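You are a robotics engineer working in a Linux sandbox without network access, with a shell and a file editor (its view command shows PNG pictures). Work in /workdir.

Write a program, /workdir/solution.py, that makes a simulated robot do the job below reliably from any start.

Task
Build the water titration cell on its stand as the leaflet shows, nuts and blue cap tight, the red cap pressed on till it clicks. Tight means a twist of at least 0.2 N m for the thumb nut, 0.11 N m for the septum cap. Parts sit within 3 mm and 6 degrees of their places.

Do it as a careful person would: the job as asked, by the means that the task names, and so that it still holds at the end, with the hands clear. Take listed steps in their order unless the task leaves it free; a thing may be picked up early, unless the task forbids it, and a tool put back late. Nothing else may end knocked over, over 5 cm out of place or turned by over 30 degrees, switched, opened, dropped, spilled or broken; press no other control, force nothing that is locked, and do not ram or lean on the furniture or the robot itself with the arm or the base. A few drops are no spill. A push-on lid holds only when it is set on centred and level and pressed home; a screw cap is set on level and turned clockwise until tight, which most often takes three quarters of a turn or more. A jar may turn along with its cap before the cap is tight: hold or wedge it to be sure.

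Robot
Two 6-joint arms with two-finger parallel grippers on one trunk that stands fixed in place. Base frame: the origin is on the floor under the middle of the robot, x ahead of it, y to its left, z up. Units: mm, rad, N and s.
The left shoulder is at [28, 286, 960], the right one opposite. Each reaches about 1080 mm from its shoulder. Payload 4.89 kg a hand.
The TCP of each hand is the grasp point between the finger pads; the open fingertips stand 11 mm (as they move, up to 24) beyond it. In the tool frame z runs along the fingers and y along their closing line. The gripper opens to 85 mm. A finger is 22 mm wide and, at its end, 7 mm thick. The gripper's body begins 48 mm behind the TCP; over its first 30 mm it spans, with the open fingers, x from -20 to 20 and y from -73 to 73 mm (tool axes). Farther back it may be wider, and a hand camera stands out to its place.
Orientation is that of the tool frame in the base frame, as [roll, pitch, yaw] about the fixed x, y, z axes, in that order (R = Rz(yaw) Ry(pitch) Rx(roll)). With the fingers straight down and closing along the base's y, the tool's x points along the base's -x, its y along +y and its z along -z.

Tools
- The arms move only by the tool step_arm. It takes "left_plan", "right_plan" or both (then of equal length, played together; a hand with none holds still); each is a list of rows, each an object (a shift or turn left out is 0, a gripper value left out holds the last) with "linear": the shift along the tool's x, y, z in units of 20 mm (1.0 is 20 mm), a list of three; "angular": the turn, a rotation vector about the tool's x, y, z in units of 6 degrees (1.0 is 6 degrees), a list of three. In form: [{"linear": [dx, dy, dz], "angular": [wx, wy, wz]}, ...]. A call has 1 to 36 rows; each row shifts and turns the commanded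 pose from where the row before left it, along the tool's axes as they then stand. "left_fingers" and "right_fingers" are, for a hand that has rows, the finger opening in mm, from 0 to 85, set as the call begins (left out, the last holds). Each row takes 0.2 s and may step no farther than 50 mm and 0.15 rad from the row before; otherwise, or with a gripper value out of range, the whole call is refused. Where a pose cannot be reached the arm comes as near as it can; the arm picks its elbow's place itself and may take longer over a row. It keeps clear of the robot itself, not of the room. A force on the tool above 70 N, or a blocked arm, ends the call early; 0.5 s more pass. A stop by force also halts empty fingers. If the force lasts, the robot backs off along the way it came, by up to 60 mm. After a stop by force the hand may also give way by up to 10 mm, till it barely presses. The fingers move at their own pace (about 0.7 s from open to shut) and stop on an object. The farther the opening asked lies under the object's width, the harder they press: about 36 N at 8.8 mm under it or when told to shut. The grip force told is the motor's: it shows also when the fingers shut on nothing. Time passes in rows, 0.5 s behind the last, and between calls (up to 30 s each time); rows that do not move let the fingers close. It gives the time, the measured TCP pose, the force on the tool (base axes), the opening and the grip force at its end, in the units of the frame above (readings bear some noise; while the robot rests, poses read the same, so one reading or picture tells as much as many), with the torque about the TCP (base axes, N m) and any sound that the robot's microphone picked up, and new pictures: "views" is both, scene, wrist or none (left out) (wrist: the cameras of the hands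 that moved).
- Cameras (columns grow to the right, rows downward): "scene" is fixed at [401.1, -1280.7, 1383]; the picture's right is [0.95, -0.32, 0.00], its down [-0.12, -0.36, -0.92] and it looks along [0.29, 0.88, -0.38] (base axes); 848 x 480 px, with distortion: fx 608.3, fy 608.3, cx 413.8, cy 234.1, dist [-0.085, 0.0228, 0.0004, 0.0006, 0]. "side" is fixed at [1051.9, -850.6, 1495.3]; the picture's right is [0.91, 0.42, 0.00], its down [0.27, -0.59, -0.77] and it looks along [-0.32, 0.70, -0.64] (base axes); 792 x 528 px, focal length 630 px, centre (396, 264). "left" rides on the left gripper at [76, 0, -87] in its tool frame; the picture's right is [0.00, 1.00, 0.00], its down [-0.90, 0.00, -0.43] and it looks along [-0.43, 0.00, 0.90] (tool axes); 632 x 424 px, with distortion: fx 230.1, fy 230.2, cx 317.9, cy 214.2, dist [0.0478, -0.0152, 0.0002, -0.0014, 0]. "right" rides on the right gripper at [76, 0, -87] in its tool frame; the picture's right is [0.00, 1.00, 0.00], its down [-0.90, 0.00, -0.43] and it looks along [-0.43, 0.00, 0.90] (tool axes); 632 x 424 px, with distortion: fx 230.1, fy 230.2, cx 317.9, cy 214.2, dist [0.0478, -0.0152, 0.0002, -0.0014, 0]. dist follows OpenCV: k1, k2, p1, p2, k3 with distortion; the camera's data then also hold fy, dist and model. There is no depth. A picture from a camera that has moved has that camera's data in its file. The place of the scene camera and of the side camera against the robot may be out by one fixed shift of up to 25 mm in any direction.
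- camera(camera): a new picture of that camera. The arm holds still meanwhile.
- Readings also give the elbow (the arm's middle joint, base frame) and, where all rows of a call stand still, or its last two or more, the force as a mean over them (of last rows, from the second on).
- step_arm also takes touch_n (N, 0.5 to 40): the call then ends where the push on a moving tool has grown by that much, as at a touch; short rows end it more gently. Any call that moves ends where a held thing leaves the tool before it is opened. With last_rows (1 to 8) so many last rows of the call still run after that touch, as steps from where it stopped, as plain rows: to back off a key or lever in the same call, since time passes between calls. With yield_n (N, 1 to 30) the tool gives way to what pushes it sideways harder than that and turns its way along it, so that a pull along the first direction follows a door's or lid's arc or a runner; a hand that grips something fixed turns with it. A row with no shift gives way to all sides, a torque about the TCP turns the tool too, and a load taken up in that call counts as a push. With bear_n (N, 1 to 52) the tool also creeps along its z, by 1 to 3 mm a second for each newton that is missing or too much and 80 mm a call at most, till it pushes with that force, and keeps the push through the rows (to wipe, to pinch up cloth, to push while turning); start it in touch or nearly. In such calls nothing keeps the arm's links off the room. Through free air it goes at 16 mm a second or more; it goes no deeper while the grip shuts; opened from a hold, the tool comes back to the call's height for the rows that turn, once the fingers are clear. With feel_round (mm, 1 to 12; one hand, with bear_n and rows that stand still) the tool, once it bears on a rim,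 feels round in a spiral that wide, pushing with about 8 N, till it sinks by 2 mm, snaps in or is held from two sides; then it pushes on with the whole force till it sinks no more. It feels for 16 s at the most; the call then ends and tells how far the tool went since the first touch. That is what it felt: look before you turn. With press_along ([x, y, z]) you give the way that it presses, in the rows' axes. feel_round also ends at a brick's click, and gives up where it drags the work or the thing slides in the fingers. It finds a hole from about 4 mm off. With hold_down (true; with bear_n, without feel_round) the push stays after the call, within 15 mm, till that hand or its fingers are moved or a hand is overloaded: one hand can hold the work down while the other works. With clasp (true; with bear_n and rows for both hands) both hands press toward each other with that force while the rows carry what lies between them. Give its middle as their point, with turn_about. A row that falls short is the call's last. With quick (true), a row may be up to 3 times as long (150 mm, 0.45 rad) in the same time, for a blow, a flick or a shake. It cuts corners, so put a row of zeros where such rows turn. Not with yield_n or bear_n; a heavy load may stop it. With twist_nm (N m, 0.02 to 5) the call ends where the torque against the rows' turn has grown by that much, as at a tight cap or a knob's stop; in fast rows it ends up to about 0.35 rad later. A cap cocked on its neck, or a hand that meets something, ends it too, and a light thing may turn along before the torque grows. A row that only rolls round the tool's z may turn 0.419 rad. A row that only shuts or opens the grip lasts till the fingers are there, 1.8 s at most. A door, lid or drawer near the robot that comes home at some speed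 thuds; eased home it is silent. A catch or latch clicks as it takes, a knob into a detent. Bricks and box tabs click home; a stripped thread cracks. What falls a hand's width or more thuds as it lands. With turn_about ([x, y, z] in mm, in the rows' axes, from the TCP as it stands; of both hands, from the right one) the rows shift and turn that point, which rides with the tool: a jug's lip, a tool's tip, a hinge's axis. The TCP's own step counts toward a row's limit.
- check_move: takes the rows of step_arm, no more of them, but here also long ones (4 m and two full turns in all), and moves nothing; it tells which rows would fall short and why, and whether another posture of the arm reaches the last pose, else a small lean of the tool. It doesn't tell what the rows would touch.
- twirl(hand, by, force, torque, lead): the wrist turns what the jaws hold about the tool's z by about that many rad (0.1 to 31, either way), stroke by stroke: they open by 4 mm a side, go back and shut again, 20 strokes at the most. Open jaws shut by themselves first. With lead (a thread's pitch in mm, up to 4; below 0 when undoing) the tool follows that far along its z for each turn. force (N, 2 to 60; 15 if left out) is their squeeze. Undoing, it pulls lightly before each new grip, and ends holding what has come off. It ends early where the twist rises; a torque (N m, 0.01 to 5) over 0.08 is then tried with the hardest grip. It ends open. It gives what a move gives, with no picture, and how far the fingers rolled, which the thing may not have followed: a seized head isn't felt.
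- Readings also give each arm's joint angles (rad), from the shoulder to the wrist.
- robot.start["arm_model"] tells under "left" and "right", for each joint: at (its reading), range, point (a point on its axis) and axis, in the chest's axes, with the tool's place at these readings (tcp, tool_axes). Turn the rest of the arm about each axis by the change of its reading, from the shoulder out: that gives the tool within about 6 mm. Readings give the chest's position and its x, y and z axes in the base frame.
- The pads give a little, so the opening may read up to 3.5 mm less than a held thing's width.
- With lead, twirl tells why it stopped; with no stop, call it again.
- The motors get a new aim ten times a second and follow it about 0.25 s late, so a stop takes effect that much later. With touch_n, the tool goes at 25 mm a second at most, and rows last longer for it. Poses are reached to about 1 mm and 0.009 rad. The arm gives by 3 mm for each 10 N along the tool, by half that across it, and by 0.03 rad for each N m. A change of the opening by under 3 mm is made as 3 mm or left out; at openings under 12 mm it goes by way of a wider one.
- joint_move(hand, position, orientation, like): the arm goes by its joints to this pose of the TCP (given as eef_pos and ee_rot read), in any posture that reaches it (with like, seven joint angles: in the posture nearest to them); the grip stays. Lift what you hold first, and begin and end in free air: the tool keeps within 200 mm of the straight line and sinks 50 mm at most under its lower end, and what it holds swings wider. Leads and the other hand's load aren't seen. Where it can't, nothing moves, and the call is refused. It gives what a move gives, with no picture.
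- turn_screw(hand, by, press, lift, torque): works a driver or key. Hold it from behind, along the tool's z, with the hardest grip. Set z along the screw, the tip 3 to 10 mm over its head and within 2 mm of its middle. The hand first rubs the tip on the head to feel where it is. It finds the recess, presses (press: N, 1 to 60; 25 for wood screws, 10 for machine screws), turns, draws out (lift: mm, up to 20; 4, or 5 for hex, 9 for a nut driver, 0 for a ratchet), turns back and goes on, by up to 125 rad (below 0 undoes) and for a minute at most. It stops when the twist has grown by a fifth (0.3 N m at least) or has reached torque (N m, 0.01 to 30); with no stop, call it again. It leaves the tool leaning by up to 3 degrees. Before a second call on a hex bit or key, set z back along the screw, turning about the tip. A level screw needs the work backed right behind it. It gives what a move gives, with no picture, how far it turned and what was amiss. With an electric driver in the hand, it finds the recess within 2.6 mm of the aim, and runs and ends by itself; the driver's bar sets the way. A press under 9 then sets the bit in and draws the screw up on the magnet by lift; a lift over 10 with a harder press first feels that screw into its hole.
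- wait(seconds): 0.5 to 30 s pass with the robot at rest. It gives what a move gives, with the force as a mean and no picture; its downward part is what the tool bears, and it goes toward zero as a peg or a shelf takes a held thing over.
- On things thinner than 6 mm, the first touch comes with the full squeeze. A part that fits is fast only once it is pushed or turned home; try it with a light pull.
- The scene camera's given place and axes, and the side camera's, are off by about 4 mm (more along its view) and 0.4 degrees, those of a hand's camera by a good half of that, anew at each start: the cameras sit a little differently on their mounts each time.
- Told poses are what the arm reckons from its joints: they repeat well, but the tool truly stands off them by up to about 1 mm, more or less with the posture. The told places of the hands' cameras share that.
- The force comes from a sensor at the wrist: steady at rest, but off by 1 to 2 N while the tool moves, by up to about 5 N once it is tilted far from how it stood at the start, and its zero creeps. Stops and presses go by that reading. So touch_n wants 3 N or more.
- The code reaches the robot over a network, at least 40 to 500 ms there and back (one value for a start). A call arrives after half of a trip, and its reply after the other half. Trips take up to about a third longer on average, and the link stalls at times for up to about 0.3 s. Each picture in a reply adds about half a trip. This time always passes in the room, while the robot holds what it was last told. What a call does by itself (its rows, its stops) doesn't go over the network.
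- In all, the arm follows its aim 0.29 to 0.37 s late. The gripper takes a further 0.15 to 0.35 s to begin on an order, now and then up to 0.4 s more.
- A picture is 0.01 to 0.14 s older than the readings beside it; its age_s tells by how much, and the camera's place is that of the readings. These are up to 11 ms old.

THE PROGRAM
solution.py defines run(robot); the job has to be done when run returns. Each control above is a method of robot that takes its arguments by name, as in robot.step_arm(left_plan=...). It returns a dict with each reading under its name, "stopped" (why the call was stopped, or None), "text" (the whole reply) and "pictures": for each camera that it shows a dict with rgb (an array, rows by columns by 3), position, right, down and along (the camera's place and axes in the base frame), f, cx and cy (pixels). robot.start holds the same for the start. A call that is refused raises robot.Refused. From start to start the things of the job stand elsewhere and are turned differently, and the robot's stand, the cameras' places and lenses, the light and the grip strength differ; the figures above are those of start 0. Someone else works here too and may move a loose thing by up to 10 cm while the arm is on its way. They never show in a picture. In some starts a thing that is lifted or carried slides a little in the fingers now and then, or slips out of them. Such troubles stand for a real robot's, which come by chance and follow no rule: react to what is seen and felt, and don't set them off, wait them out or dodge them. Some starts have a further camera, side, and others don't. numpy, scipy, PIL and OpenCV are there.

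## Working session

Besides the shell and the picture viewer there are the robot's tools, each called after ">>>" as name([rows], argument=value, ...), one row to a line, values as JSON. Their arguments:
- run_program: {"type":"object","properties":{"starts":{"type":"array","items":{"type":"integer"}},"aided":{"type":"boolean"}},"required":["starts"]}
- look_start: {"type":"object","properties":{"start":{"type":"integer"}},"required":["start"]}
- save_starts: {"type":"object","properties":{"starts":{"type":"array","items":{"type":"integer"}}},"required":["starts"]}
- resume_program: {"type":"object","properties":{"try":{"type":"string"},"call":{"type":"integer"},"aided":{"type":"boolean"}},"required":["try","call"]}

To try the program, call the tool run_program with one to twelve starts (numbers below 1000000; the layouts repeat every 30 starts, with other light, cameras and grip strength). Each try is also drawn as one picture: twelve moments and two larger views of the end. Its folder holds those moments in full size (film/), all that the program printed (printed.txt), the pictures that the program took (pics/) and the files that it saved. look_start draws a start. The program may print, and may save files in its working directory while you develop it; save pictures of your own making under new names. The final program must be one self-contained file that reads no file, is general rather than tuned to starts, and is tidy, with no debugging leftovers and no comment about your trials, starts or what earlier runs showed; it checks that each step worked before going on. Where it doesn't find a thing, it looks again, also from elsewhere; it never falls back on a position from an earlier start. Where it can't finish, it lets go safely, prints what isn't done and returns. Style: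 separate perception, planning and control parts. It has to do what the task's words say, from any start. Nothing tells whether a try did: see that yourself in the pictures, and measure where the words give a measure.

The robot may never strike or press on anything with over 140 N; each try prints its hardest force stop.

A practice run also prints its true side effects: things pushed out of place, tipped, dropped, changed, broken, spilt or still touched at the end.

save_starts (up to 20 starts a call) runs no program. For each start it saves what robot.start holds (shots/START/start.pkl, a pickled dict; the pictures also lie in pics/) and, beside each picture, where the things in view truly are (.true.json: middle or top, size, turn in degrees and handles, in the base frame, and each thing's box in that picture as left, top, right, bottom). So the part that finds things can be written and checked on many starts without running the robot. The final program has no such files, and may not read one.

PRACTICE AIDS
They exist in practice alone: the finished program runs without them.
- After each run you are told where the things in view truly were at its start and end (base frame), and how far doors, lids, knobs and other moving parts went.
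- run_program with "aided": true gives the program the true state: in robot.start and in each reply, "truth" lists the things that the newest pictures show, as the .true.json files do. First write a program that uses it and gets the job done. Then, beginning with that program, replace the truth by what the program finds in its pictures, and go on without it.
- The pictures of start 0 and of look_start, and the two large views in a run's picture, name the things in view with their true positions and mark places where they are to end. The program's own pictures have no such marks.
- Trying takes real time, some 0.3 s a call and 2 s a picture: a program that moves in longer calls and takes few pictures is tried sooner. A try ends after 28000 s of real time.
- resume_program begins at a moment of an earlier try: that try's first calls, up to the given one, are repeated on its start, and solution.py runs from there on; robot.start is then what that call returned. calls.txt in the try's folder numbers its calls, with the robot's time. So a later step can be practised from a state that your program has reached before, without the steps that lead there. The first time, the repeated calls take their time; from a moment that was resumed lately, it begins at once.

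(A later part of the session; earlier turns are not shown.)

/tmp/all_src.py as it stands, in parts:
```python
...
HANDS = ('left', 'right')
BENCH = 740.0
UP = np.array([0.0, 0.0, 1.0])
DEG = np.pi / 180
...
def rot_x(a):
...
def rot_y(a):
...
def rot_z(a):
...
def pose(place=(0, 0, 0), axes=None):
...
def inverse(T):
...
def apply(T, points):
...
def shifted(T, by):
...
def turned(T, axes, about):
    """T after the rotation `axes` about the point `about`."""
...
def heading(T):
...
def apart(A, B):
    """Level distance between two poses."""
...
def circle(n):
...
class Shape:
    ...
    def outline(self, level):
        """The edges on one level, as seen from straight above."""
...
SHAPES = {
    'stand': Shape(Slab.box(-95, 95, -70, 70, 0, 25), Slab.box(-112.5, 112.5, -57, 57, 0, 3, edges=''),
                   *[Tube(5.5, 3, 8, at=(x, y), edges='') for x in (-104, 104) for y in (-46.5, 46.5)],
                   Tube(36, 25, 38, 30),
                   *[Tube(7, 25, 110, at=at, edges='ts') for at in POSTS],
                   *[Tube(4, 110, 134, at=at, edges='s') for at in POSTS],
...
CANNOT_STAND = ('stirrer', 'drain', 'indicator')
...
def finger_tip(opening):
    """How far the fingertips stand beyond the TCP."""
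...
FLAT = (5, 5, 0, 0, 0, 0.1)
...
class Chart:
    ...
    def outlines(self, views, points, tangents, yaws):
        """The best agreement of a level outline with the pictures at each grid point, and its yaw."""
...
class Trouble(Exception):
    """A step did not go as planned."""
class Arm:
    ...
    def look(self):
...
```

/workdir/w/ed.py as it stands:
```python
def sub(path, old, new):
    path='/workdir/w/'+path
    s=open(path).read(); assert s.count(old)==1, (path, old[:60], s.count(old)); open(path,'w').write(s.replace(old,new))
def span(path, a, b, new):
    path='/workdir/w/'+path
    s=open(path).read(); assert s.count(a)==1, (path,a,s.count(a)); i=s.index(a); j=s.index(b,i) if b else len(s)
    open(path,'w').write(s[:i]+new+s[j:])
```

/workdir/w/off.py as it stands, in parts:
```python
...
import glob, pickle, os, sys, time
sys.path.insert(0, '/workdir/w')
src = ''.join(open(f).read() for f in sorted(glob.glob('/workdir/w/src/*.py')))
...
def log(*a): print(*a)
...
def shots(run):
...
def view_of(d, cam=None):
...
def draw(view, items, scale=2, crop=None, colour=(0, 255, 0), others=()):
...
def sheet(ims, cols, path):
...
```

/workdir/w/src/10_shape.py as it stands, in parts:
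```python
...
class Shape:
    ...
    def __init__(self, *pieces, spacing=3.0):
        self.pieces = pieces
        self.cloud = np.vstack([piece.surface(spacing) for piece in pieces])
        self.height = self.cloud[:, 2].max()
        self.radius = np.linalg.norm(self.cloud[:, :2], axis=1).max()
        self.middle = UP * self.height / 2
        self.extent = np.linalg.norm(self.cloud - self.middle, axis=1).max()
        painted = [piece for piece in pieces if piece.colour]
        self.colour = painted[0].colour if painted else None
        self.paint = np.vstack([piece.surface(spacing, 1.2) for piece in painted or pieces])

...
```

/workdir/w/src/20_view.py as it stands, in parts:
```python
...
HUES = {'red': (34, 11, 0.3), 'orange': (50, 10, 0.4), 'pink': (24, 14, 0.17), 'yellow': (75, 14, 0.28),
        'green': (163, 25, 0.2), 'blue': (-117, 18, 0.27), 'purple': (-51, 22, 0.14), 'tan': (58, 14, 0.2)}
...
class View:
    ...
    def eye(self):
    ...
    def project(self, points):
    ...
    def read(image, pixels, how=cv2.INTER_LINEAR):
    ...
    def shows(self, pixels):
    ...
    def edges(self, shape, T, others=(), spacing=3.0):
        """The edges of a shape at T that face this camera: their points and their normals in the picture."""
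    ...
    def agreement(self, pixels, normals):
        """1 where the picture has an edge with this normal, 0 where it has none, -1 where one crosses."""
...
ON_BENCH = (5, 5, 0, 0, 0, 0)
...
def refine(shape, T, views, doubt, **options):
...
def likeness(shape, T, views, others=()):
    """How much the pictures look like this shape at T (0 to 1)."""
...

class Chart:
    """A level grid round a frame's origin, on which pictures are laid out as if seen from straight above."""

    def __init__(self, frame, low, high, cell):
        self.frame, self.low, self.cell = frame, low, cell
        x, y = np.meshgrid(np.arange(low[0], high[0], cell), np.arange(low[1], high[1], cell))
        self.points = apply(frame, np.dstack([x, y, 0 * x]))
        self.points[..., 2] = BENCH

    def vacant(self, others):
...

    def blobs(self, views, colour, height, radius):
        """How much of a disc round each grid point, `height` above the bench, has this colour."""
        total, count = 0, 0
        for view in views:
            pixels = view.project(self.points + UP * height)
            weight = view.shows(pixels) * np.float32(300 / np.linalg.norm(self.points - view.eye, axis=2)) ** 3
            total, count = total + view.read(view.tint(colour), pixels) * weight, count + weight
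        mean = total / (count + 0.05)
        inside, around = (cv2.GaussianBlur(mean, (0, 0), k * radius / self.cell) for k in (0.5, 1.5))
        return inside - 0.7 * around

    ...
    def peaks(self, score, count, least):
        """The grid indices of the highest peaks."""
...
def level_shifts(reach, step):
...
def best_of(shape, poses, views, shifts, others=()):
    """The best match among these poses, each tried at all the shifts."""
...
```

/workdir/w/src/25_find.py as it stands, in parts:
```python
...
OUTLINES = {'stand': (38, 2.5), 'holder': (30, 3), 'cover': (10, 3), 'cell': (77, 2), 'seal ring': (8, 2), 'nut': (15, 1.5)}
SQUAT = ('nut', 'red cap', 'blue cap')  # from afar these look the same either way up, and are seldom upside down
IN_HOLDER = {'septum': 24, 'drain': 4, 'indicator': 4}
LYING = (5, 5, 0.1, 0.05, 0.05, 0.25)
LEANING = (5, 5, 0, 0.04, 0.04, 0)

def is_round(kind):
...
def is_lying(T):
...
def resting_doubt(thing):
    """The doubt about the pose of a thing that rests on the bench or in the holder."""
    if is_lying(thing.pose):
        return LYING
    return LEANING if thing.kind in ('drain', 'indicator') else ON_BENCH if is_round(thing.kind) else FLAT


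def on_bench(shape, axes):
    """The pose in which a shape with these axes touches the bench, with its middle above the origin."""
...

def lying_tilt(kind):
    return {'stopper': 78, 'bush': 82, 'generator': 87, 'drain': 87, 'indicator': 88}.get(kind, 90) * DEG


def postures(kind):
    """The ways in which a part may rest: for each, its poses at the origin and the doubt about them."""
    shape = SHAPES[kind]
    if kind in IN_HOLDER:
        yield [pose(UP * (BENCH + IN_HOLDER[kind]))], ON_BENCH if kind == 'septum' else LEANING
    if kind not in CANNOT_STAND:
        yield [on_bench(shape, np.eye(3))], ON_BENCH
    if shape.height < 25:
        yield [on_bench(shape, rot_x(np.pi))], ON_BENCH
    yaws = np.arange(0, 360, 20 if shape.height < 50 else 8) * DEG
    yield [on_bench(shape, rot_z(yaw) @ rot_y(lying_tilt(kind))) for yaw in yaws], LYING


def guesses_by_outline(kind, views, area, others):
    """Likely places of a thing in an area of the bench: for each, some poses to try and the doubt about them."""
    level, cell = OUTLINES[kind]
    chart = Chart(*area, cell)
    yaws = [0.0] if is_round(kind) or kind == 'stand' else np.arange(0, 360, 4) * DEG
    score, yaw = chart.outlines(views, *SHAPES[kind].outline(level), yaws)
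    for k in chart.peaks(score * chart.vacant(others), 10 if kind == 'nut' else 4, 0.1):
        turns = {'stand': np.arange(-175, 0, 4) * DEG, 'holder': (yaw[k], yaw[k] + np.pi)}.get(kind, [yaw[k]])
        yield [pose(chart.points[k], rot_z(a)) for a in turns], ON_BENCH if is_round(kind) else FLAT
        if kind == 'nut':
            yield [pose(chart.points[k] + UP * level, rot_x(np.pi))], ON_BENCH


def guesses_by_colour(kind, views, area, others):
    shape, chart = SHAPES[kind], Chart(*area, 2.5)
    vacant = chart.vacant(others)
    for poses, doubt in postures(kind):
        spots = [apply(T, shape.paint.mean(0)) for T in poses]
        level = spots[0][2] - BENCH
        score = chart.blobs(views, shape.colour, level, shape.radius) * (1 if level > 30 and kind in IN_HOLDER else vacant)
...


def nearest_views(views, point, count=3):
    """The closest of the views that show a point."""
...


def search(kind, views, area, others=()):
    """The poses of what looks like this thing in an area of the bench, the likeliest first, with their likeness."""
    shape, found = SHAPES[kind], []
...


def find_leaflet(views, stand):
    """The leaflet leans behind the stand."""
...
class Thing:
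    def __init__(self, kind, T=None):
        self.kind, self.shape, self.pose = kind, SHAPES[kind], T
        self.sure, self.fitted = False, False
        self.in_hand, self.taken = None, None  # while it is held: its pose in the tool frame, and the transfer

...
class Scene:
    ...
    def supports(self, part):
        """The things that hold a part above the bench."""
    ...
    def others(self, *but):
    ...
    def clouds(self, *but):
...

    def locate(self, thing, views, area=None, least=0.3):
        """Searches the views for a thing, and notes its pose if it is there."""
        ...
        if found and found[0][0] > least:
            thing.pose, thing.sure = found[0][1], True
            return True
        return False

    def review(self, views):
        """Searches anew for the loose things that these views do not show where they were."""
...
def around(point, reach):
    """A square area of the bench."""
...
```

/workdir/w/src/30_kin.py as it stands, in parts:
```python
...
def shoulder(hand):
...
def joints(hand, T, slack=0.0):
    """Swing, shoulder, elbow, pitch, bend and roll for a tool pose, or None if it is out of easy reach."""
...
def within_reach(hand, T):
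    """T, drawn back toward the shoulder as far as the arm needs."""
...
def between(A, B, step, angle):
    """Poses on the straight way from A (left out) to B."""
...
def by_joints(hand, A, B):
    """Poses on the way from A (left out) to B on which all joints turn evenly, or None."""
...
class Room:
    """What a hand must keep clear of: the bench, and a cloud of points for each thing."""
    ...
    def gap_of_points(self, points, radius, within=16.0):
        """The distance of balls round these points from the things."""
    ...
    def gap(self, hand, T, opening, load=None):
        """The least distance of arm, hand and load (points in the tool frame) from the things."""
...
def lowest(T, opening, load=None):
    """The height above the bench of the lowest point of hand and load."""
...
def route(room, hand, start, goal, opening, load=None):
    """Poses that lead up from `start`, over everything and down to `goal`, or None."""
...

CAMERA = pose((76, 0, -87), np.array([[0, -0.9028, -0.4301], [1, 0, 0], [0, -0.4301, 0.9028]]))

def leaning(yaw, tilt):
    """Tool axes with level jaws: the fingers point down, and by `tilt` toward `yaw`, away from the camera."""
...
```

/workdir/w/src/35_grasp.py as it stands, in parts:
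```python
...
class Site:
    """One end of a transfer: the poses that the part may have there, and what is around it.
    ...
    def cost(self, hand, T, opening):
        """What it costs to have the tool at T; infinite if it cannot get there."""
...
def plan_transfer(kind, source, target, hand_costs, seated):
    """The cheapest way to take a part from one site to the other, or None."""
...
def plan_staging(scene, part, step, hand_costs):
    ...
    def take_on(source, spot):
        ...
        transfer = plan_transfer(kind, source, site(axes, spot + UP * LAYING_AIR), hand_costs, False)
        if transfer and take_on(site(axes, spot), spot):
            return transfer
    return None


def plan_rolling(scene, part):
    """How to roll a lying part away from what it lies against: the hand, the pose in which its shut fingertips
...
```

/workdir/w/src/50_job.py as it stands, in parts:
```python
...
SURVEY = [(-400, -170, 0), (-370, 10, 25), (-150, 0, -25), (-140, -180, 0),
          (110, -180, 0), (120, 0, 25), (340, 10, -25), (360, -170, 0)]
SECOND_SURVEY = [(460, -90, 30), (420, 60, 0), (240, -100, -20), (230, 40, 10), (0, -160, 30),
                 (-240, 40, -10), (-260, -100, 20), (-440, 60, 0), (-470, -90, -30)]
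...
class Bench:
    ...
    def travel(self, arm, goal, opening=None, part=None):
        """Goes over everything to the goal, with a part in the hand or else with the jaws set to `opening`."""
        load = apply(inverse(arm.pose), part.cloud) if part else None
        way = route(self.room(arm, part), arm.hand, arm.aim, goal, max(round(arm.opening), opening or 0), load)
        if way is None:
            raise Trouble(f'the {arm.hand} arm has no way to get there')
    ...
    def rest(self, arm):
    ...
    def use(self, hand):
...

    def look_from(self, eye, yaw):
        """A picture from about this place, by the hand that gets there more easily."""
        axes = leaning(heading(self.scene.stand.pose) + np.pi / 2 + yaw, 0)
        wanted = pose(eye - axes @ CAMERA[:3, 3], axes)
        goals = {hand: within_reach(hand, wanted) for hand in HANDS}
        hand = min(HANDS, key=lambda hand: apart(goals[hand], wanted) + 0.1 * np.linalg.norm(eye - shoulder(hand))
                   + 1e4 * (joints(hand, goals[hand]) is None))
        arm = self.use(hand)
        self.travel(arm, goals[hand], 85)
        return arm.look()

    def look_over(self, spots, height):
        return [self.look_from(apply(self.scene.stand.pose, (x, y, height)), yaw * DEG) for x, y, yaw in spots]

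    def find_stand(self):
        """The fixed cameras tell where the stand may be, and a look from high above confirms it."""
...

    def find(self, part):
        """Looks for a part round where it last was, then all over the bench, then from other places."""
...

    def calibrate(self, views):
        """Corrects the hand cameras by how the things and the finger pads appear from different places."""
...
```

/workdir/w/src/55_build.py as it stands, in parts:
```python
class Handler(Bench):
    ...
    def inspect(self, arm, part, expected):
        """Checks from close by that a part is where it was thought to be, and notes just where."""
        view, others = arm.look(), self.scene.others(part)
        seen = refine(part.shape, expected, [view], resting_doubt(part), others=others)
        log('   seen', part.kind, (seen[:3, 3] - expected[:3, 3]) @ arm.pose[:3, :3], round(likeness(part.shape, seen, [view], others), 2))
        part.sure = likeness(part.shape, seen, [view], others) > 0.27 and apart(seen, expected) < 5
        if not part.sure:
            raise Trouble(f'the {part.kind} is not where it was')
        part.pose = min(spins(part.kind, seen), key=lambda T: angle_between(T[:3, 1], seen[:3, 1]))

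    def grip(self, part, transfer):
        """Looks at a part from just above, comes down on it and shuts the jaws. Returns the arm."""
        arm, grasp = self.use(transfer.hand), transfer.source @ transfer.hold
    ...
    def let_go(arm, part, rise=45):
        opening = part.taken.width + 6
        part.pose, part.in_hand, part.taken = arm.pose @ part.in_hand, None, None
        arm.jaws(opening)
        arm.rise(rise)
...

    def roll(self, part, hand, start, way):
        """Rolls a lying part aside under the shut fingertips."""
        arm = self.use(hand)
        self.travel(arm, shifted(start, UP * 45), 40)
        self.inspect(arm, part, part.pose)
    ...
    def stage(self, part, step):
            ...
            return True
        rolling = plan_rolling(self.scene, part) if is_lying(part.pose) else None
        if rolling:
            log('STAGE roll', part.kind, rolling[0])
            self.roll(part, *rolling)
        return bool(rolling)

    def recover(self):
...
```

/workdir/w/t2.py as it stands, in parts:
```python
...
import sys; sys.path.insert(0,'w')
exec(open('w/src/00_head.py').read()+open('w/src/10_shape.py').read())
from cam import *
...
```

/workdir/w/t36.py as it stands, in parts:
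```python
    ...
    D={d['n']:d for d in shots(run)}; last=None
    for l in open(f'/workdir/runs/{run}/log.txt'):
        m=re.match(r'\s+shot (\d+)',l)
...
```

```bash
cd /workdir/w && cat > /tmp/e.py <<'E'
import sys; sys.path.insert(0,'/workdir/w')
from ed import *
sub('src/20_view.py', '''class Chart:
''', '''def clearer(shape, T, rival, views, others=()):
    """By how much the pictures favour a rival pose over T. Each clear edge counts for a pose, each faint one against it."""
    sums, count = np.zeros(2), 1
    for (k, P), view in itertools.product(enumerate((T, rival)), views):
        points, normals = view.edges(shape, P, others, 1.5)
        pixels = view.project(points)
        shown = view.shows(pixels) if len(points) else np.zeros(0, bool)
        if shown.any():
            pixels, normals = pixels[shown], normals[shown]
            step = np.linalg.norm(view.read(view.rgb, pixels + normals) - view.read(view.rgb, pixels - normals), axis=1)
            sums[k] += (np.maximum(view.agreement(pixels, normals), 0) * np.minimum(step / (24 * view.floor), 1) - 0.39).sum()
            count += len(pixels) / 2
    return (sums[1] - sums[0]) / count


class Chart:
''')
sub('src/20_view.py', '''    def blobs(self''', '''    def drape(self, others):
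        """Lifts the grid onto the tops of the `others`."""
        tops = np.full(self.points.shape[:2], BENCH)
        for shape, T in others:
            points = apply(T, shape.cloud)
            x, y = np.round((apply(inverse(self.frame), points)[:, :2] - self.low) / self.cell).astype(int).T
            on_it = (x >= 0) & (x < tops.shape[1]) & (y >= 0) & (y < tops.shape[0])
            np.maximum.at(tops, (y[on_it], x[on_it]), points[on_it, 2])
        self.points[..., 2] = cv2.morphologyEx(tops, cv2.MORPH_CLOSE, np.ones((3, 3)))

    def blobs(self''')
span('src/25_find.py', 'def lying_tilt', 'def guesses_by_outline', '''def postures(kind):
    """The ways in which a part may rest: for each, its poses at the origin and the doubt about them."""
    shape = SHAPES[kind]
    if kind in IN_HOLDER:
        yield [pose(UP * (BENCH + IN_HOLDER[kind]))], ON_BENCH if kind == 'septum' else LEANING
    if kind not in CANNOT_STAND:
        yield [on_bench(shape, np.eye(3))], ON_BENCH
    if shape.height < 25:
        yield [on_bench(shape, rot_x(np.pi))], ON_BENCH
    yaws = np.arange(0, 360, 20 if shape.height < 50 else 8) * DEG
    for tilt in LYING_TILTS.get(kind, (90,)):
        yield [on_bench(shape, rot_z(yaw) @ rot_y(tilt * DEG)) for yaw in yaws], LYING


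def reversed_pose(shape, T):
    """The pose of a part that rests in the same place, the other way round."""
    if is_lying(T):
        return turned(T, rot_z(np.pi), apply(T, shape.paint.mean(0)))
    return turned(T, rot_x(np.pi), apply(T, shape.middle))


def settled(shape, poses, views, doubt, others):
    """The best fit near these poses."""
    shifts = level_shifts(10.5 if is_lying(poses[0]) and shape.height > 50 else 4.5, 1.5)
    return refine(shape, best_of(shape, poses, views, shifts, others)[1], views, doubt, reaches=(3, 2, 1.5), others=others)


''')
span('src/25_find.py', 'def guesses_by_colour', 'def nearest_views', '''def guesses_by_colour(kind, views, area, others, fallen):
    """As above, for a small part. One that has fallen may also lie on the `others`, and lean there."""
    shape, chart = SHAPES[kind], Chart(*area, 2.5)
    vacant = chart.vacant([(other, T) for other, T in others if not fallen or other.radius < 20 or other.radius > 200])
    if fallen:
        chart.drape([(other, T) for other, T in others if 20 < other.radius < 200])
    for poses, doubt in postures(kind):
        spots = [apply(T, shape.paint.mean(0)) for T in poses]
        level = spots[0][2] - BENCH
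        score = chart.blobs(views, shape.colour, level, shape.radius) * (1 if level > 30 and kind in IN_HOLDER else vacant)
        for k in chart.peaks(score, 5 if shape.colour in HUES else 14, 0.05):
            raised = chart.points[k][2] > BENCH + 1
            yield ([shifted(T, chart.points[k] - (spot[0], spot[1], BENCH)) for T, spot in zip(poses, spots)],
                   PERCHED if raised else doubt)


''')
span('src/25_find.py', 'def search(', 'def find_leaflet', '''def search(kind, views, area, others=(), fallen=False):
    """The poses of what looks like this thing in an area of the bench, the likeliest first, with their likeness."""
    shape, found = SHAPES[kind], []
    guesses = [*guesses_by_outline(kind, views, area, others)] if kind in OUTLINES else []
    if shape.radius < 20:
        guesses += [*guesses_by_colour(kind, views, area, others, False)]
        guesses += [guess for guess in guesses_by_colour(kind, views, area, others, True) if guess[1] is PERCHED] if fallen else []
    for poses, doubt in guesses:
        near = nearest_views(views, apply(poses[0], shape.middle), 4)
        if near:
            T = settled(shape, poses, near, doubt, others)
            match = likeness(shape, T, near, others)
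            if is_lying(T) and match > 0.15:
                rival = settled(shape, [reversed_pose(shape, T)], near, doubt, others)
                if clearer(shape, T, rival, near, others) > 0:
                    T, match = rival, likeness(shape, rival, near, others)
            found.append((match - 0.12 * (kind in SQUAT and T[2, 2] < -0.7 and not fallen), T))
    return sorted(found, key=lambda item: -item[0])


''')
sub('src/25_find.py', "LEANING = (", "PERCHED = (5, 5, 4, 0.25, 0.25, 0.25)\nLEANING = (")
sub('src/25_find.py', "LYING = (5,", "LYING_TILTS = {'stopper': (74, 90), 'bush': (76, 90), 'septum': (60, 90), 'generator': (87,), 'drain': (87,), 'indicator': (87,)}\nLYING = (5,")
E
python3 /tmp/e.py; grep -n "lying_tilt" src/*.py t16.py t24.py
cat > t38.py <<'E'
from off import *
import re
"""finder on the views taken after each deliberate drop (first three, or more with a third field)"""
ims=[]
def go(s,nth,count=3):
    run=f'021_start{s}'
    L=open(f'/workdir/runs/{run}/log.txt').read().split('\n'); D=CACHE.setdefault(run,None) or {d['n']:d for d in shots(run)}; CACHE[run]=D
    i=[k for k,l in enumerate(L) if l.startswith('DROP ')][nth]; kind=re.match('DROP (.*) from',L[i])[1]
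    j=next(k for k in range(i,len(L)) if L[k].startswith(('LANDED','FAILED')))
    ns=[int(l.split()[1]) for l in L[i:j] if l.startswith('   shot')]
    V=[view_of(D[n]) for n in ns]; oth=[(SHAPES[k],T) for k,T,f,ih in D[ns[-1]]['things']]
    t=time.time(); F=search(kind,V,(oth[0][1],(-570,-243),(570,270)),oth,True); sh=SHAPES[kind]
    if not F: print(s,nth,kind,'NONE'); return
    m,T=F[0]; mid=apply(T,sh.middle); w=[x for x in F if np.linalg.norm(apply(x[1],sh.middle)-mid)>15][:1]
    print(s,nth,kind,len(V),f'{m:.2f}',mid.round(),round(np.arccos(T[2,2])/DEG),'| next',[(round(float(a),2),apply(P,sh.middle).round().tolist()) for a,P in w],f'{time.time()-t:.0f}s',flush=True)
    v=nearest_views(V,mid,1)
    if v:
        r=int(230/np.linalg.norm(v[0].eye-mid)*max(22,sh.extent*1.3))
        im=cv2.resize(draw(v[0],[(sh,T)],8,(mid,r),others=oth),(200,200),interpolation=cv2.INTER_AREA); u=(v[0].project(apply(T,[sh.middle,UP*sh.height]))-v[0].project(mid))*100/r+100
        cv2.arrowedLine(im,tuple(u[0].astype(int)),tuple(u[1].astype(int)),(255,255,0),1); cv2.putText(im,f'{s}:{nth} {kind} {m:.2f}',(4,14),0,0.45,(255,255,0)); ims.append(im)
CACHE={}
for a in sys.argv[1:]:
    s,ns=a.split(':')
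    for n in ns.split(','): go(int(s),int(n))
sheet(ims,8,'a.png')
E
timeout 570 python3 t38.py 0:1,2,5,9,10 4:0,3,4 8:1,2,4 12:1,4,5 17:0,3,4,5,9 22:4,5,9,10,11
```

```text
0 1 nut 20 0.41 [ 977. -216.  748.] 180 | next [(0.4, [809.0, -155.0, 775.0])] 6s
0 2 blue cap 3 0.78 [1054.  -58.  750.] 180 | next [(0.42, [676.0, -299.0, 754.0])] 0s
0 5 septum 3 0.53 [ 724. -422.  748.] 90 | next [(0.51, [716.0, -132.0, 771.0])] 0s
0 9 drying tube 3 0.50 [950. 277. 751.] 91 | next [(0.21, [936.0, 276.0, 775.0])] 3s
0 10 red cap 20 0.88 [874. -85. 773.] 178 | next [(0.19, [729.0, -423.0, 746.0])] 2s
4 0 red cap 3 0.77 [573. -58. 752.] 90 | next [] 0s
4 3 stopper 11 0.54 [491. -75. 750.] 90 | next [] 1s
4 4 bush 20 0.39 [792. -20. 750.] 76 | next [(0.33, [563.0, 264.0, 775.0])] 9s
8 1 nut 20 0.32 [697. 341. 761.] 90 | next [(0.3, [813.0, 74.0, 771.0])] 7s
8 2 stopper 3 0.43 [855. -74. 750.] 90 | next [] 1s
8 4 septum 3 0.72 [807.  78. 772.] 8 | next [(0.34, [804.0, 67.0, 795.0])] 1s
12 1 nut 20 0.41 [659. -82. 777.] 91 | next [(0.36, [821.0, 199.0, 748.0])] 7s
12 4 bush 20 0.68 [ 740. -137.  778.] 179 | next [(0.35, [819.0, -227.0, 778.0])] 8s
12 5 septum 11 0.45 [ 678. -490.  748.] 60 | next [(0.34, [728.0, -231.0, 771.0])] 1s
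17 0 red cap 3 0.69 [ 719. -278.  752.] 90 | next [] 0s
17 3 stopper 11 0.61 [ 791. -328.  749.] 90 | next [] 1s
17 4 bush 20 0.39 [ 700. -125.  751.] 91 | next [(0.38, [747.0, 44.0, 751.0])] 8s
17 5 septum 3 0.57 [ 934. -305.  771.] 0 | next [(0.35, [851.0, -520.0, 749.0])] 1s
17 9 red cap 3 0.66 [ 884. -401.  751.] 89 | next [] 0s
22 4 stirrer 11 0.36 [ 720. -127.  744.] 90 | next [(0.36, [747.0, -164.0, 774.0])] 3s
22 5 drain 20 0.09 [ 832. -209.  774.] 87 | next [(0.08, [839.0, -233.0, 774.0])] 3s
22 9 nut 3 0.74 [957.  -3. 748.] 180 | next [(0.43, [749.0, -168.0, 782.0])] 2s
22 10 blue cap 20 0.04 [627.  35. 754.] 91 | next [(0.01, [637.0, 67.0, 754.0])] 2s
22 11 generator 11 0.71 [552. 213. 753.] 87 | next [(0.06, [567.0, 281.0, 783.0])] 1s
```

View /workdir/w/a.png

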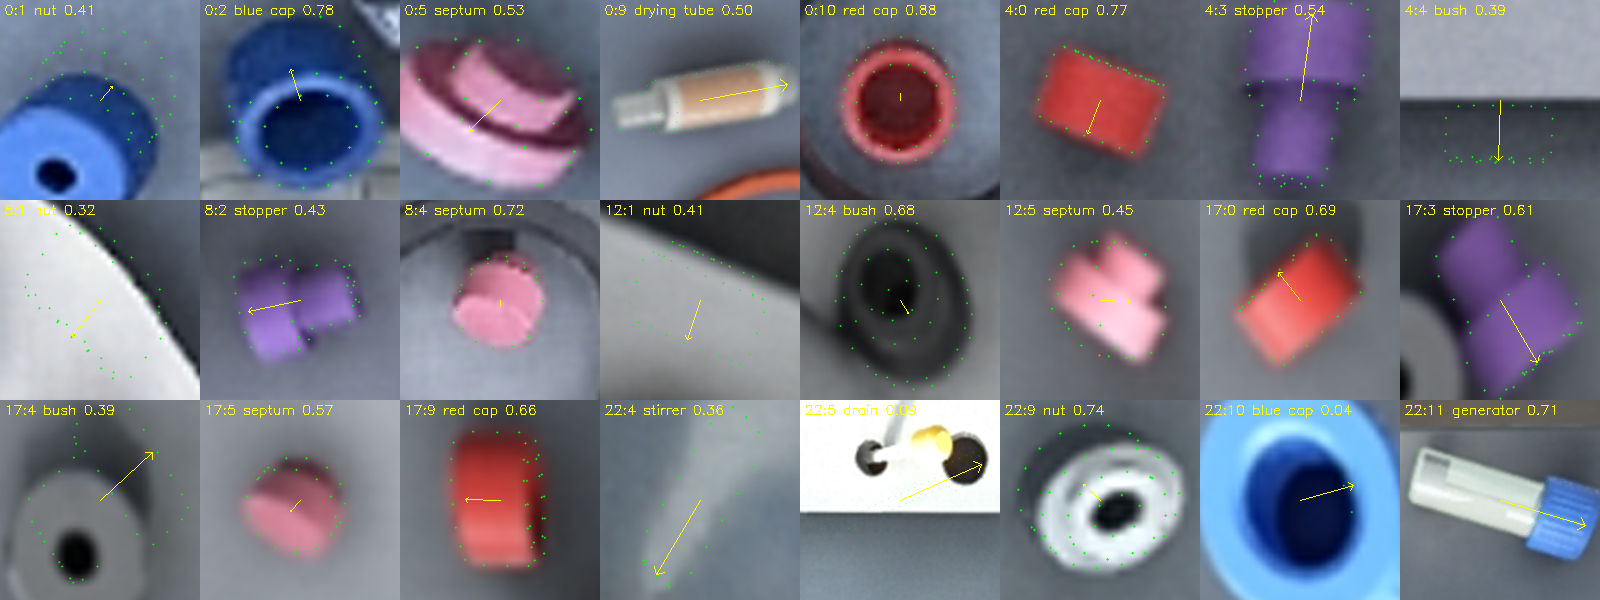

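```bash
cd /workdir/w && cat > /tmp/e.py <<'E'
import sys; sys.path.insert(0,'/workdir/w')
from ed import *
# ---- finder
sub('src/25_find.py', """        yield [on_bench(shape, np.eye(3))], ON_BENCH
    if shape.height < 25:
""", """        yield [on_bench(shape, np.eye(3))], ON_BENCH
""")
span('src/25_find.py', 'def guesses_by_outline', 'def nearest_views', '''def chart_for(area, cell, others, perched):
    """A chart of an area, and where on it a thing may be: on the free bench, or else perched on a wide thing."""
    chart = Chart(*area, cell)
    wide = [(shape, T) for shape, T in others if perched and 20 < shape.radius < 200]
    possible = chart.vacant([other for other in others if not any(other is one for one in wide)])
    if perched:
        chart.drape(wide)
        possible &= chart.points[..., 2] > BENCH + 1
    return chart, possible


def guesses_by_outline(kind, views, area, others, perched):
    """Likely places of a thing in an area of the bench: for each, some poses to try and the doubt about them."""
    level, cell = OUTLINES[kind]
    chart, possible = chart_for(area, cell, others, perched)
    yaws = [0.0] if is_round(kind) or kind == 'stand' else np.arange(0, 360, 4) * DEG
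    score, yaw = chart.outlines(views, *SHAPES[kind].outline(level), yaws)
    for k in chart.peaks(score * possible, 10 if kind == 'nut' else 4, 0.1):
        turns = {'stand': np.arange(-175, 0, 4) * DEG, 'holder': (yaw[k], yaw[k] + np.pi)}.get(kind, [yaw[k]])
        yield [pose(chart.points[k], rot_z(a)) for a in turns], ON_BENCH if is_round(kind) else FLAT
        if kind == 'nut':
            yield [pose(chart.points[k] + UP * level, rot_x(np.pi))], ON_BENCH


def guesses_by_colour(kind, views, area, others, perched):
    shape = SHAPES[kind]
    chart, possible = chart_for(area, 2.5, others, perched)
    for poses, doubt in postures(kind):
        spots = [apply(T, shape.paint.mean(0)) for T in poses]
        level = spots[0][2] - BENCH
        in_holder = level > 30 and kind in IN_HOLDER and not perched
        score = chart.blobs(views, shape.colour, level, shape.radius) * (1 if in_holder else possible)
        for k in chart.peaks(score, 5 if shape.colour in HUES else 14, 0.05):
            yield [shifted(T, chart.points[k] - (spot[0], spot[1], BENCH)) for T, spot in zip(poses, spots)], doubt


''')
span('src/25_find.py', 'def search(', 'def find_leaflet', '''def search(kind, views, area, others=(), fallen=False):
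    """The poses of what looks like this thing in an area of the bench, the likeliest first, with their likeness.

    A part that may have fallen is also looked for on top of the others.
    """
    shape, guesses, found = SHAPES[kind], [], []
    for perched in (False, True)[:1 + fallen]:
        for guess in [guesses_by_outline] * (kind in OUTLINES) + [guesses_by_colour] * (shape.radius < 20):
            guesses += [(poses, PERCHED if perched else doubt) for poses, doubt in guess(kind, views, area, others, perched)]
    for poses, doubt in guesses:
        near = nearest_views(views, apply(poses[0], shape.middle), 4)
        if near:
            T = settled(shape, poses, near, doubt, others)
            match = likeness(shape, T, near, others)
            if is_lying(T) and match > 0.15:
                rival = settled(shape, [reversed_pose(shape, T)], near, doubt, others)
                if clearer(shape, T, rival, near, others) > 0:
                    T, match = rival, likeness(shape, rival, near, others)
            unusual = 0.04 * (doubt is PERCHED) + 0.12 * (kind not in TOP_HEAVY and T[2, 2] < -0.7 and not fallen)
            found.append((match - unusual, T))
    return sorted(found, key=lambda item: -item[0])


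def find_closely(thing, expected, view, others):
    """The pose of a thing in one close picture, and whether it rests in another way than expected."""
    shape, doubt = thing.shape, resting_doubt(thing)
    seen = refine(shape, expected, [view], doubt, others=others)
    rivals = [[reversed_pose(shape, seen)]] if shape.radius < 20 and thing.kind != 'stirrer' and seen[2, 3] < BENCH + 100 else []
    if is_lying(seen):
        centre = apply(seen, shape.paint.mean(0))
        rivals.append([turned(seen, rot_z(a * DEG), centre) for a in range(30, 331, 15) if abs(a - 180) > 20])
    for poses in rivals:
        rival = settled(shape, poses, [view], doubt, others)
        log('   rival', round(clearer(shape, seen, rival, [view], others), 2))
        if clearer(shape, seen, rival, [view], others) > (0.045 if is_lying(seen) else 0.025):
            return rival, True
    return seen, False


''')
sub('src/25_find.py', "SQUAT = ('nut', 'red cap', 'blue cap')  # from afar these look the same either way up, and are seldom upside down", "TOP_HEAVY = ('stopper', 'bush')  # other parts are seldom upside down, unless they have fallen")
sub('src/25_find.py', " and seen[2, 3] < BENCH + 100 else []", " else []")
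sub('src/25_find.py', "shape.radius < 20 and thing.kind != 'stirrer' else []", "shape.radius < 20 and thing.kind not in CANNOT_STAND else []")
sub('src/25_find.py', '''    """The doubt about the pose of a thing that rests on the bench or in the holder."""
''', '''    """The doubt about the pose of a thing at rest."""
    if thing.perched:
        return PERCHED
''')
sub('src/25_find.py', "        self.sure, self.fitted = False, False\n", "        self.sure, self.fitted, self.perched = False, False, False\n")
span('src/25_find.py', '    def locate(self', '    def review(self', '''    def candidates(self, thing, views, area=None, fallen=False):
        """What looks like a thing in the views: likeness and pose, the best first."""
        found = search(thing.kind, views, area or (self.stand.pose, *self.WORK_AREA), self.others(thing), fallen)
        log('   locate', thing.kind, [(round(float(m), 2), apply(T, thing.shape.middle).round(), T[2, 2].round(1)) for m, T in found[:2]])
        return found

    def locate(self, thing, views, area=None, least=0.3):
        """Searches the views for a thing, and notes its pose if it is there."""
        found = self.candidates(thing, views, area)
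        if found and found[0][0] > least:
            thing.pose, thing.sure = found[0][1], True
            return True
        return False

''')
# ---- job.find
span('src/50_job.py', '    def find(self', '    def calibrate(self', '''    def look_closely(self, point):
        """Pictures of a point from three sides, from as low as the things round it allow."""
        ahead = heading(self.scene.stand.pose) + np.pi / 2
        return [self.look_from(point + rot_z(ahead + yaw) @ (25, 0, 0) + UP * 175, yaw) for yaw in (-0.9, 0, 0.9)]

    def find(self, part):
        """Looks for a part round where it last was, then all over the bench, then from other places.

        Whatever may be the part is examined from close by.
        """
        scene, last, views = self.scene, part.pose, []
        part.pose, examined = None, []
        rounds = [(SURVEY, 320, None), (SECOND_SURVEY, 320, None)]
        if last is not None:
            x, y, _ = apply(inverse(scene.stand.pose), apply(last, part.shape.middle))
            spots = [(x + dx, min(y, 30) + dy, yaw) for dx, dy, yaw in ((60, -60, 20), (0, 30, 0), (-60, -60, -20))]
            rounds.insert(0, (spots, 300, around(last[:3, 3], 200)))
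        for spots, height, area in rounds:
            views += self.look_over(spots, height)
            scene.review(views)
            enough = len(examined) + 3
            for match, T in scene.candidates(part, views, area, True):
                point = apply(T, part.shape.middle)
                if match < 0.25 or len(examined) == enough:
                    break
                if all(np.linalg.norm(point - other) > 20 for _, _, other in examined):
                    views += self.look_closely(point) if part.shape.radius < 20 else []
                    found = scene.candidates(part, views, around(point, 30 + part.shape.extent), True)
                    examined.append((*(found[0] if found else (0, T)), point))
                    if examined[-1][0] > 0.47:
                        return scene.note(part, examined[-1][1])
        match, T, _ = max(examined, key=lambda item: item[0], default=(0, None, None))
        if match < 0.3:
            raise Trouble(f'the {part.kind} cannot be found')
        return scene.note(part, T)

''')
sub('src/25_find.py', """            thing.pose, thing.sure = found[0][1], True
            return True
        return False
""", """            self.note(thing, found[0][1])
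            return True
        return False

    def note(self, thing, T):
        thing.pose, thing.sure = T, True
        thing.perched = bool(self.supports(thing)) and not (thing.kind in IN_HOLDER and T[2, 2] == 1)
""")
sub('src/25_find.py', "not (thing.kind in IN_HOLDER and T[2, 2] == 1)", "abs(T[2, 3] - BENCH - IN_HOLDER.get(thing.kind, 0)) > 0.01")
span('src/50_job.py', '    def look_from', '    def look_over', '''    def look_from(self, eye, yaw):
        """A picture from about this place or, if there is no room, from higher up, by the hand that gets there more easily."""
        axes = leaning(heading(self.scene.stand.pose) + np.pi / 2 + yaw, 0)
        wanted = pose(eye - axes @ CAMERA[:3, 3], axes)
        goals = {hand: within_reach(hand, wanted) for hand in HANDS}
        hand = min(HANDS, key=lambda hand: apart(goals[hand], wanted) + 0.1 * np.linalg.norm(eye - shoulder(hand))
                   + 1e4 * (joints(hand, goals[hand]) is None))
        arm = self.use(hand)
        room, goal = self.room(arm), goals[hand]
        while room.gap(hand, goal, 85) < 15 and goal[2, 3] < BENCH + 330:
            goal = within_reach(hand, shifted(goal, UP * 15))
        self.travel(arm, goal, 85)
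        return arm.look()

''')
# ---- low route
sub('src/30_kin.py', '''CAMERA = pose(''', '''def low_route(room, hand, start, goal, opening, load):
    """Like `route`, but slower, and no higher than the things under the way call for: a load should not fall far."""
    def at(T, level):
        return within_reach(hand, shifted(T, UP * (level - lowest(T, opening, load))))

    def needed(T):
        return next((level + 12 for level in range(28, 400, 12) if room.gap(hand, at(T, level), opening, load) > 14), 400)

    ends = [lowest(T, opening, load) for T in (start, goal)]
    way = by_joints(hand, at(start, max(ends[0], 40)), at(goal, max(ends[1], 40)))
    if way is None:
        return None
    way = [start] + [T for A, B in zip([at(start, max(ends[0], 40))] + way, way) for T in between(A, B, 20, 0.07)]
    levels = np.array([needed(T) for T in way], float)
    levels[[0, -1]] = np.maximum(levels[[0, -1]], ends)
    rows_apart = np.abs(np.arange(len(way))[:, None] - np.arange(len(way)))
    across = [at(T, level) for T, level in zip(way, (levels - 20 * np.maximum(rows_apart - 1, 0)).max(1))]
    up, down = between(start, across[0], 20, 1), between(across[-1], goal, 20, 1)
    margins = [min(room.gap(hand, T, opening, load) - 1.5, 12) for T in (start, goal)]
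    for poses, margin in ((up, margins[0]), (across, 12), (down, margins[1])):
        if any(room.gap(hand, T, opening, load) < margin or joints(hand, T, slack=6) is None for T in poses):
            return None
    return up + across[1:] + down


CAMERA = pose(''')
sub('src/50_job.py', """        way = route(self.room(arm, part), arm.hand, arm.aim, goal, max(round(arm.opening), opening or 0), load)
""", """        trip = self.room(arm, part), arm.hand, arm.aim, goal, max(round(arm.opening), opening or 0), load
        way = part and low_route(*trip)
        if part and not way: log('   no low route')  # dev
        way = way or route(*trip)
""")
# ---- inspect
span('src/55_build.py', '        view, others = arm.look(), self.scene.others(part)', '        part.pose = min(spins', '''        view, others = arm.look(), self.scene.others(part)
        seen, otherwise = find_closely(part, expected, view, others)
        log('   seen', part.kind, (seen[:3, 3] - expected[:3, 3]) @ arm.pose[:3, :3], round(likeness(part.shape, seen, [view], others), 2))
        part.sure = likeness(part.shape, seen, [view], others) > 0.27 and (otherwise or apart(seen, expected) < 5)
        if not part.sure:
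            raise Trouble(f'the {part.kind} is not where it was')
        if otherwise:
            part.pose = seen
            raise Trouble(f'the {part.kind} is turned another way than it seemed')
''')
sub('src/55_build.py', "        part.pose, part.in_hand, part.taken = arm.pose @ part.in_hand, None, None\n", "        part.pose, part.in_hand, part.taken, part.perched = arm.pose @ part.in_hand, None, None, False\n")
# ---- staging
sub('src/35_grasp.py', """        if transfer and take_on(site(axes, spot), spot):
            return transfer
    return None
""", """        if transfer and take_on(site(axes, spot), spot):
            return transfer
    if part.pose[2, 2] < -0.7 and np.linalg.norm((spots[0] - part.middle)[:2]) > 40:
        return plan_transfer(kind, source, site(rot_x(np.pi), spots[0]), hand_costs, False)
    return None
""")
span('src/35_grasp.py', 'def plan_rolling', None, '''def plan_dragging(scene, part):
    """How to drag or roll a low part away from what it lies against: the hand, the pose in which its shut fingertips
    rest on the part, and their way from there. None if there is no room for that.
    """
    room, cloud = Room(scene.clouds(part, *scene.supports(part))), part.cloud
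    if np.ptp(cloud[:, 2]) > 30:
        return None
    top = cloud[cloud[:, 2] > cloud[:, 2].max() - 1.5].mean(0) * (1, 1, 0) + UP * cloud[:, 2].max()
    ways = circle(8) @ rot_z(np.arctan2(part.pose[1, 2], part.pose[0, 2])).T
    ways = sorted(ways, key=lambda way: -sum(np.sqrt(room.gap_of_points(cloud + by * way, 0, 60)) for by in (8, 20, 35)))
    site = Site([], scene.clouds(part), [], 30)
    for way, ahead, tilt, yaw, hand in itertools.product(ways[:3], (-4, 0, 4), (0, 15, -15), (0, 180, 90, 270), HANDS):
        axes = leaning(np.arctan2(way[1], way[0]) + yaw * DEG, 0) @ rot_x(tilt * DEG)
        T = pose(top + ahead * way - axes[:, 2] * finger_tip(0), axes)
        if all(site.cost(hand, shifted(T, by * way), 0) < np.inf for by in (0, 18, 35)):
            return hand, T, 35 * way
    return None
''')
sub('src/55_build.py', '''    def roll(self, part, hand, start, way):
        """Rolls a lying part aside under the shut fingertips."""''', '''    def drag(self, part, hand, start, way):
        """Drags or rolls a part aside under the shut fingertips."""''')
sub('src/55_build.py', """        rolling = plan_rolling(self.scene, part) if is_lying(part.pose) else None
        if rolling:
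            log('STAGE roll', part.kind, rolling[0])
            self.roll(part, *rolling)
        return bool(rolling)
""", """        dragging = plan_dragging(self.scene, part)
        if dragging:
            log('STAGE drag', part.kind, dragging[0], dragging[2])
            self.drag(part, *dragging)
        return bool(dragging)
""")
sub('src/55_build.py', "self.travel(arm, shifted(start, UP * 45), 40)", "self.travel(arm, within_reach(hand, shifted(start, UP * 45)), 40)")
E
python3 /tmp/e.py; sed -i 's/plan_rolling/plan_dragging/' t16.py t24.py; cat t24.py; timeout 500 python3 t14.py 6 7 9 13 18 19 20 27 28 2>&1 | cut -c1-250
```

```text
from t16 import *
for run,tag,kind in (('020_start6','survey','stopper'),('020_start9','survey','bush'),('020_start13','done12','drying tube'),('020_start7','done8','bush')):
    sc=state(run,tag); p=sc[kind]; st=next(s for s in STEPS if s.kind==kind)
    tr=plan_staging(sc,p,st,HC); A=shifted(tr.source@tr.hold,UP*15); B=shifted(tr.target@tr.hold,UP*25)
    load=apply(inverse(tr.hold),p.shape.cloud); room=Room(sc.clouds(p)+[resting_cloud(other_hand(tr.hand))])
    print(run,tr.hand,A[:3,3],B[:3,3],joints(tr.hand,A),joints(tr.hand,B),route(room,tr.hand,A,B,20,load) is not None)
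    for level in (125,185,245,335):
        a,b=[within_reach(tr.hand,shifted(T,UP*(level-lowest(T,20,load)))) for T in (A,B)]
        ac=by_joints(tr.hand,a,b)
        if ac is None: print('  ',level,'none',joints(tr.hand,a,4),joints(tr.hand,b,4)); continue
        print('  ',level,'low',round(min(lowest(T,20,load) for T in ac)),'gap',round(min(room.gap(tr.hand,T,20,load) for T in ac)))
Traceback (most recent call last):
  File "/workdir/w/t14.py", line 21, in <module>
    for s in ([int(a) for a in sys.argv[1:]] or sorted(SURVEYS)): go(s)
                                                                  ~~^^^
  File "/workdir/w/t14.py", line 8, in go
    m,S=search('stand',V,(ROUGH[s],(-90,-90),(90,90)))[0]
        ~~~~~~^^^^^^^^^^^^^^^^^^^^^^^^^^^^^^^^^^^^^^^^
  File "/tmp/all_src.py", line 819, in search
    for guess in [guesses_by_outline] * (kind in OUTLINES) + [guesses_by_colour] * (shape.radius < 20):
                                                             ~~~~~~~~~~~~~~~~~~~~^~~~~~~~~~~~~~~~~~~~~
TypeError: can't multiply sequence by non-int of type 'numpy.bool'
```

```bash
cd /workdir/w && cat > /tmp/e.py <<'E'
import sys; sys.path.insert(0,'/workdir/w')
from ed import *
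sub('src/25_find.py', """    for perched in (False, True)[:1 + fallen]:
        for guess in [guesses_by_outline] * (kind in OUTLINES) + [guesses_by_colour] * (shape.radius < 20):
            guesses""", """    for perched in (False, True) if fallen else (False,):
        for guess in [guesses_by_outline] * (kind in OUTLINES) + [guesses_by_colour] * shape.small:
            guesses""")
sub('src/10_shape.py', "        self.middle = UP", "        self.small = bool(self.radius < 20)\n        self.middle = UP")
sub('src/25_find.py', "if shape.radius < 20 and thing.kind", "if shape.small and thing.kind")
sub('src/50_job.py', "if part.shape.radius < 20 else", "if part.shape.small else")
E
python3 /tmp/e.py; timeout 560 python3 t14.py 6 7 9 13 18 19 20 27 28 2>&1 | cut -c1-250
```

```text
6: stand 0.76 leaf 0.86 [ 27. 239.] | 21s
7: stand 0.82 leaf 0.79 [-99. 199.] | 20s
9: stand 0.77 leaf 0.80 [-79. 198.] | 22s
13: stand 0.75 leaf 0.83 [-74. 210.] | seal ring 0.92/0.00 e2.9 a0 | nut 0.73/0.52 e3.1 a0 | 22s
18: stand 0.79 leaf 0.81 [ 33. 209.] | 23s
19: stand 0.76 leaf 0.78 [ 68. 206.] | 22s
20: stand 0.79 leaf 0.79 [ 72. 201.] | 26s
27: stand 0.79 leaf 0.77 [-16. 232.] | generator 0.57/0.32 e2.8 a0 | 28s
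28: stand 0.77 leaf 0.92 [ 68. 241.] | indicator 0.44/0.36 e1.5 a1 | 24s
holder       score min/med 0.71 0.76 wrong max 0.55 err 1.63 t 1.13
cover        score min/med 0.67 0.72 wrong max 0.16 err 0.61 t 1.07
cell         score min/med 0.59 0.67 wrong max 0.21 err 1.23 t 0.29
seal ring    score min/med 0.92 0.95 wrong max 0.03 err 1.04 t 0.33
generator    score min/med 0.57 0.66 wrong max 0.37 err 1.4 t 0.94
blue cap     score min/med 0.72 0.82 wrong max 0.63 err 1.32 t 0.38
red cap      score min/med 0.72 0.83 wrong max 0.72 err 1.48 t 0.47
indicator    score min/med 0.44 0.5 wrong max 0.36 err 1.25 t 1.4
drain        score min/med 0.48 0.52 wrong max 0.37 err 1.12 t 1.8
septum       score min/med 0.55 0.65 wrong max 0.34 err 1.34 t 1.06
stopper      score min/med 0.58 0.66 wrong max 0.53 err 1.37 t 0.7
drying tube  score min/med 0.41 0.53 wrong max 0.42 err 1.24 t 1.55
nut          score min/med 0.56 0.66 wrong max 0.58 err 1.27 t 2.77
bush         score min/med 0.46 0.61 wrong max 0.51 err 0.81 t 4.41
stirrer      score min/med 0.47 0.64 wrong max 0.41 err 1.26 t 0.8
```

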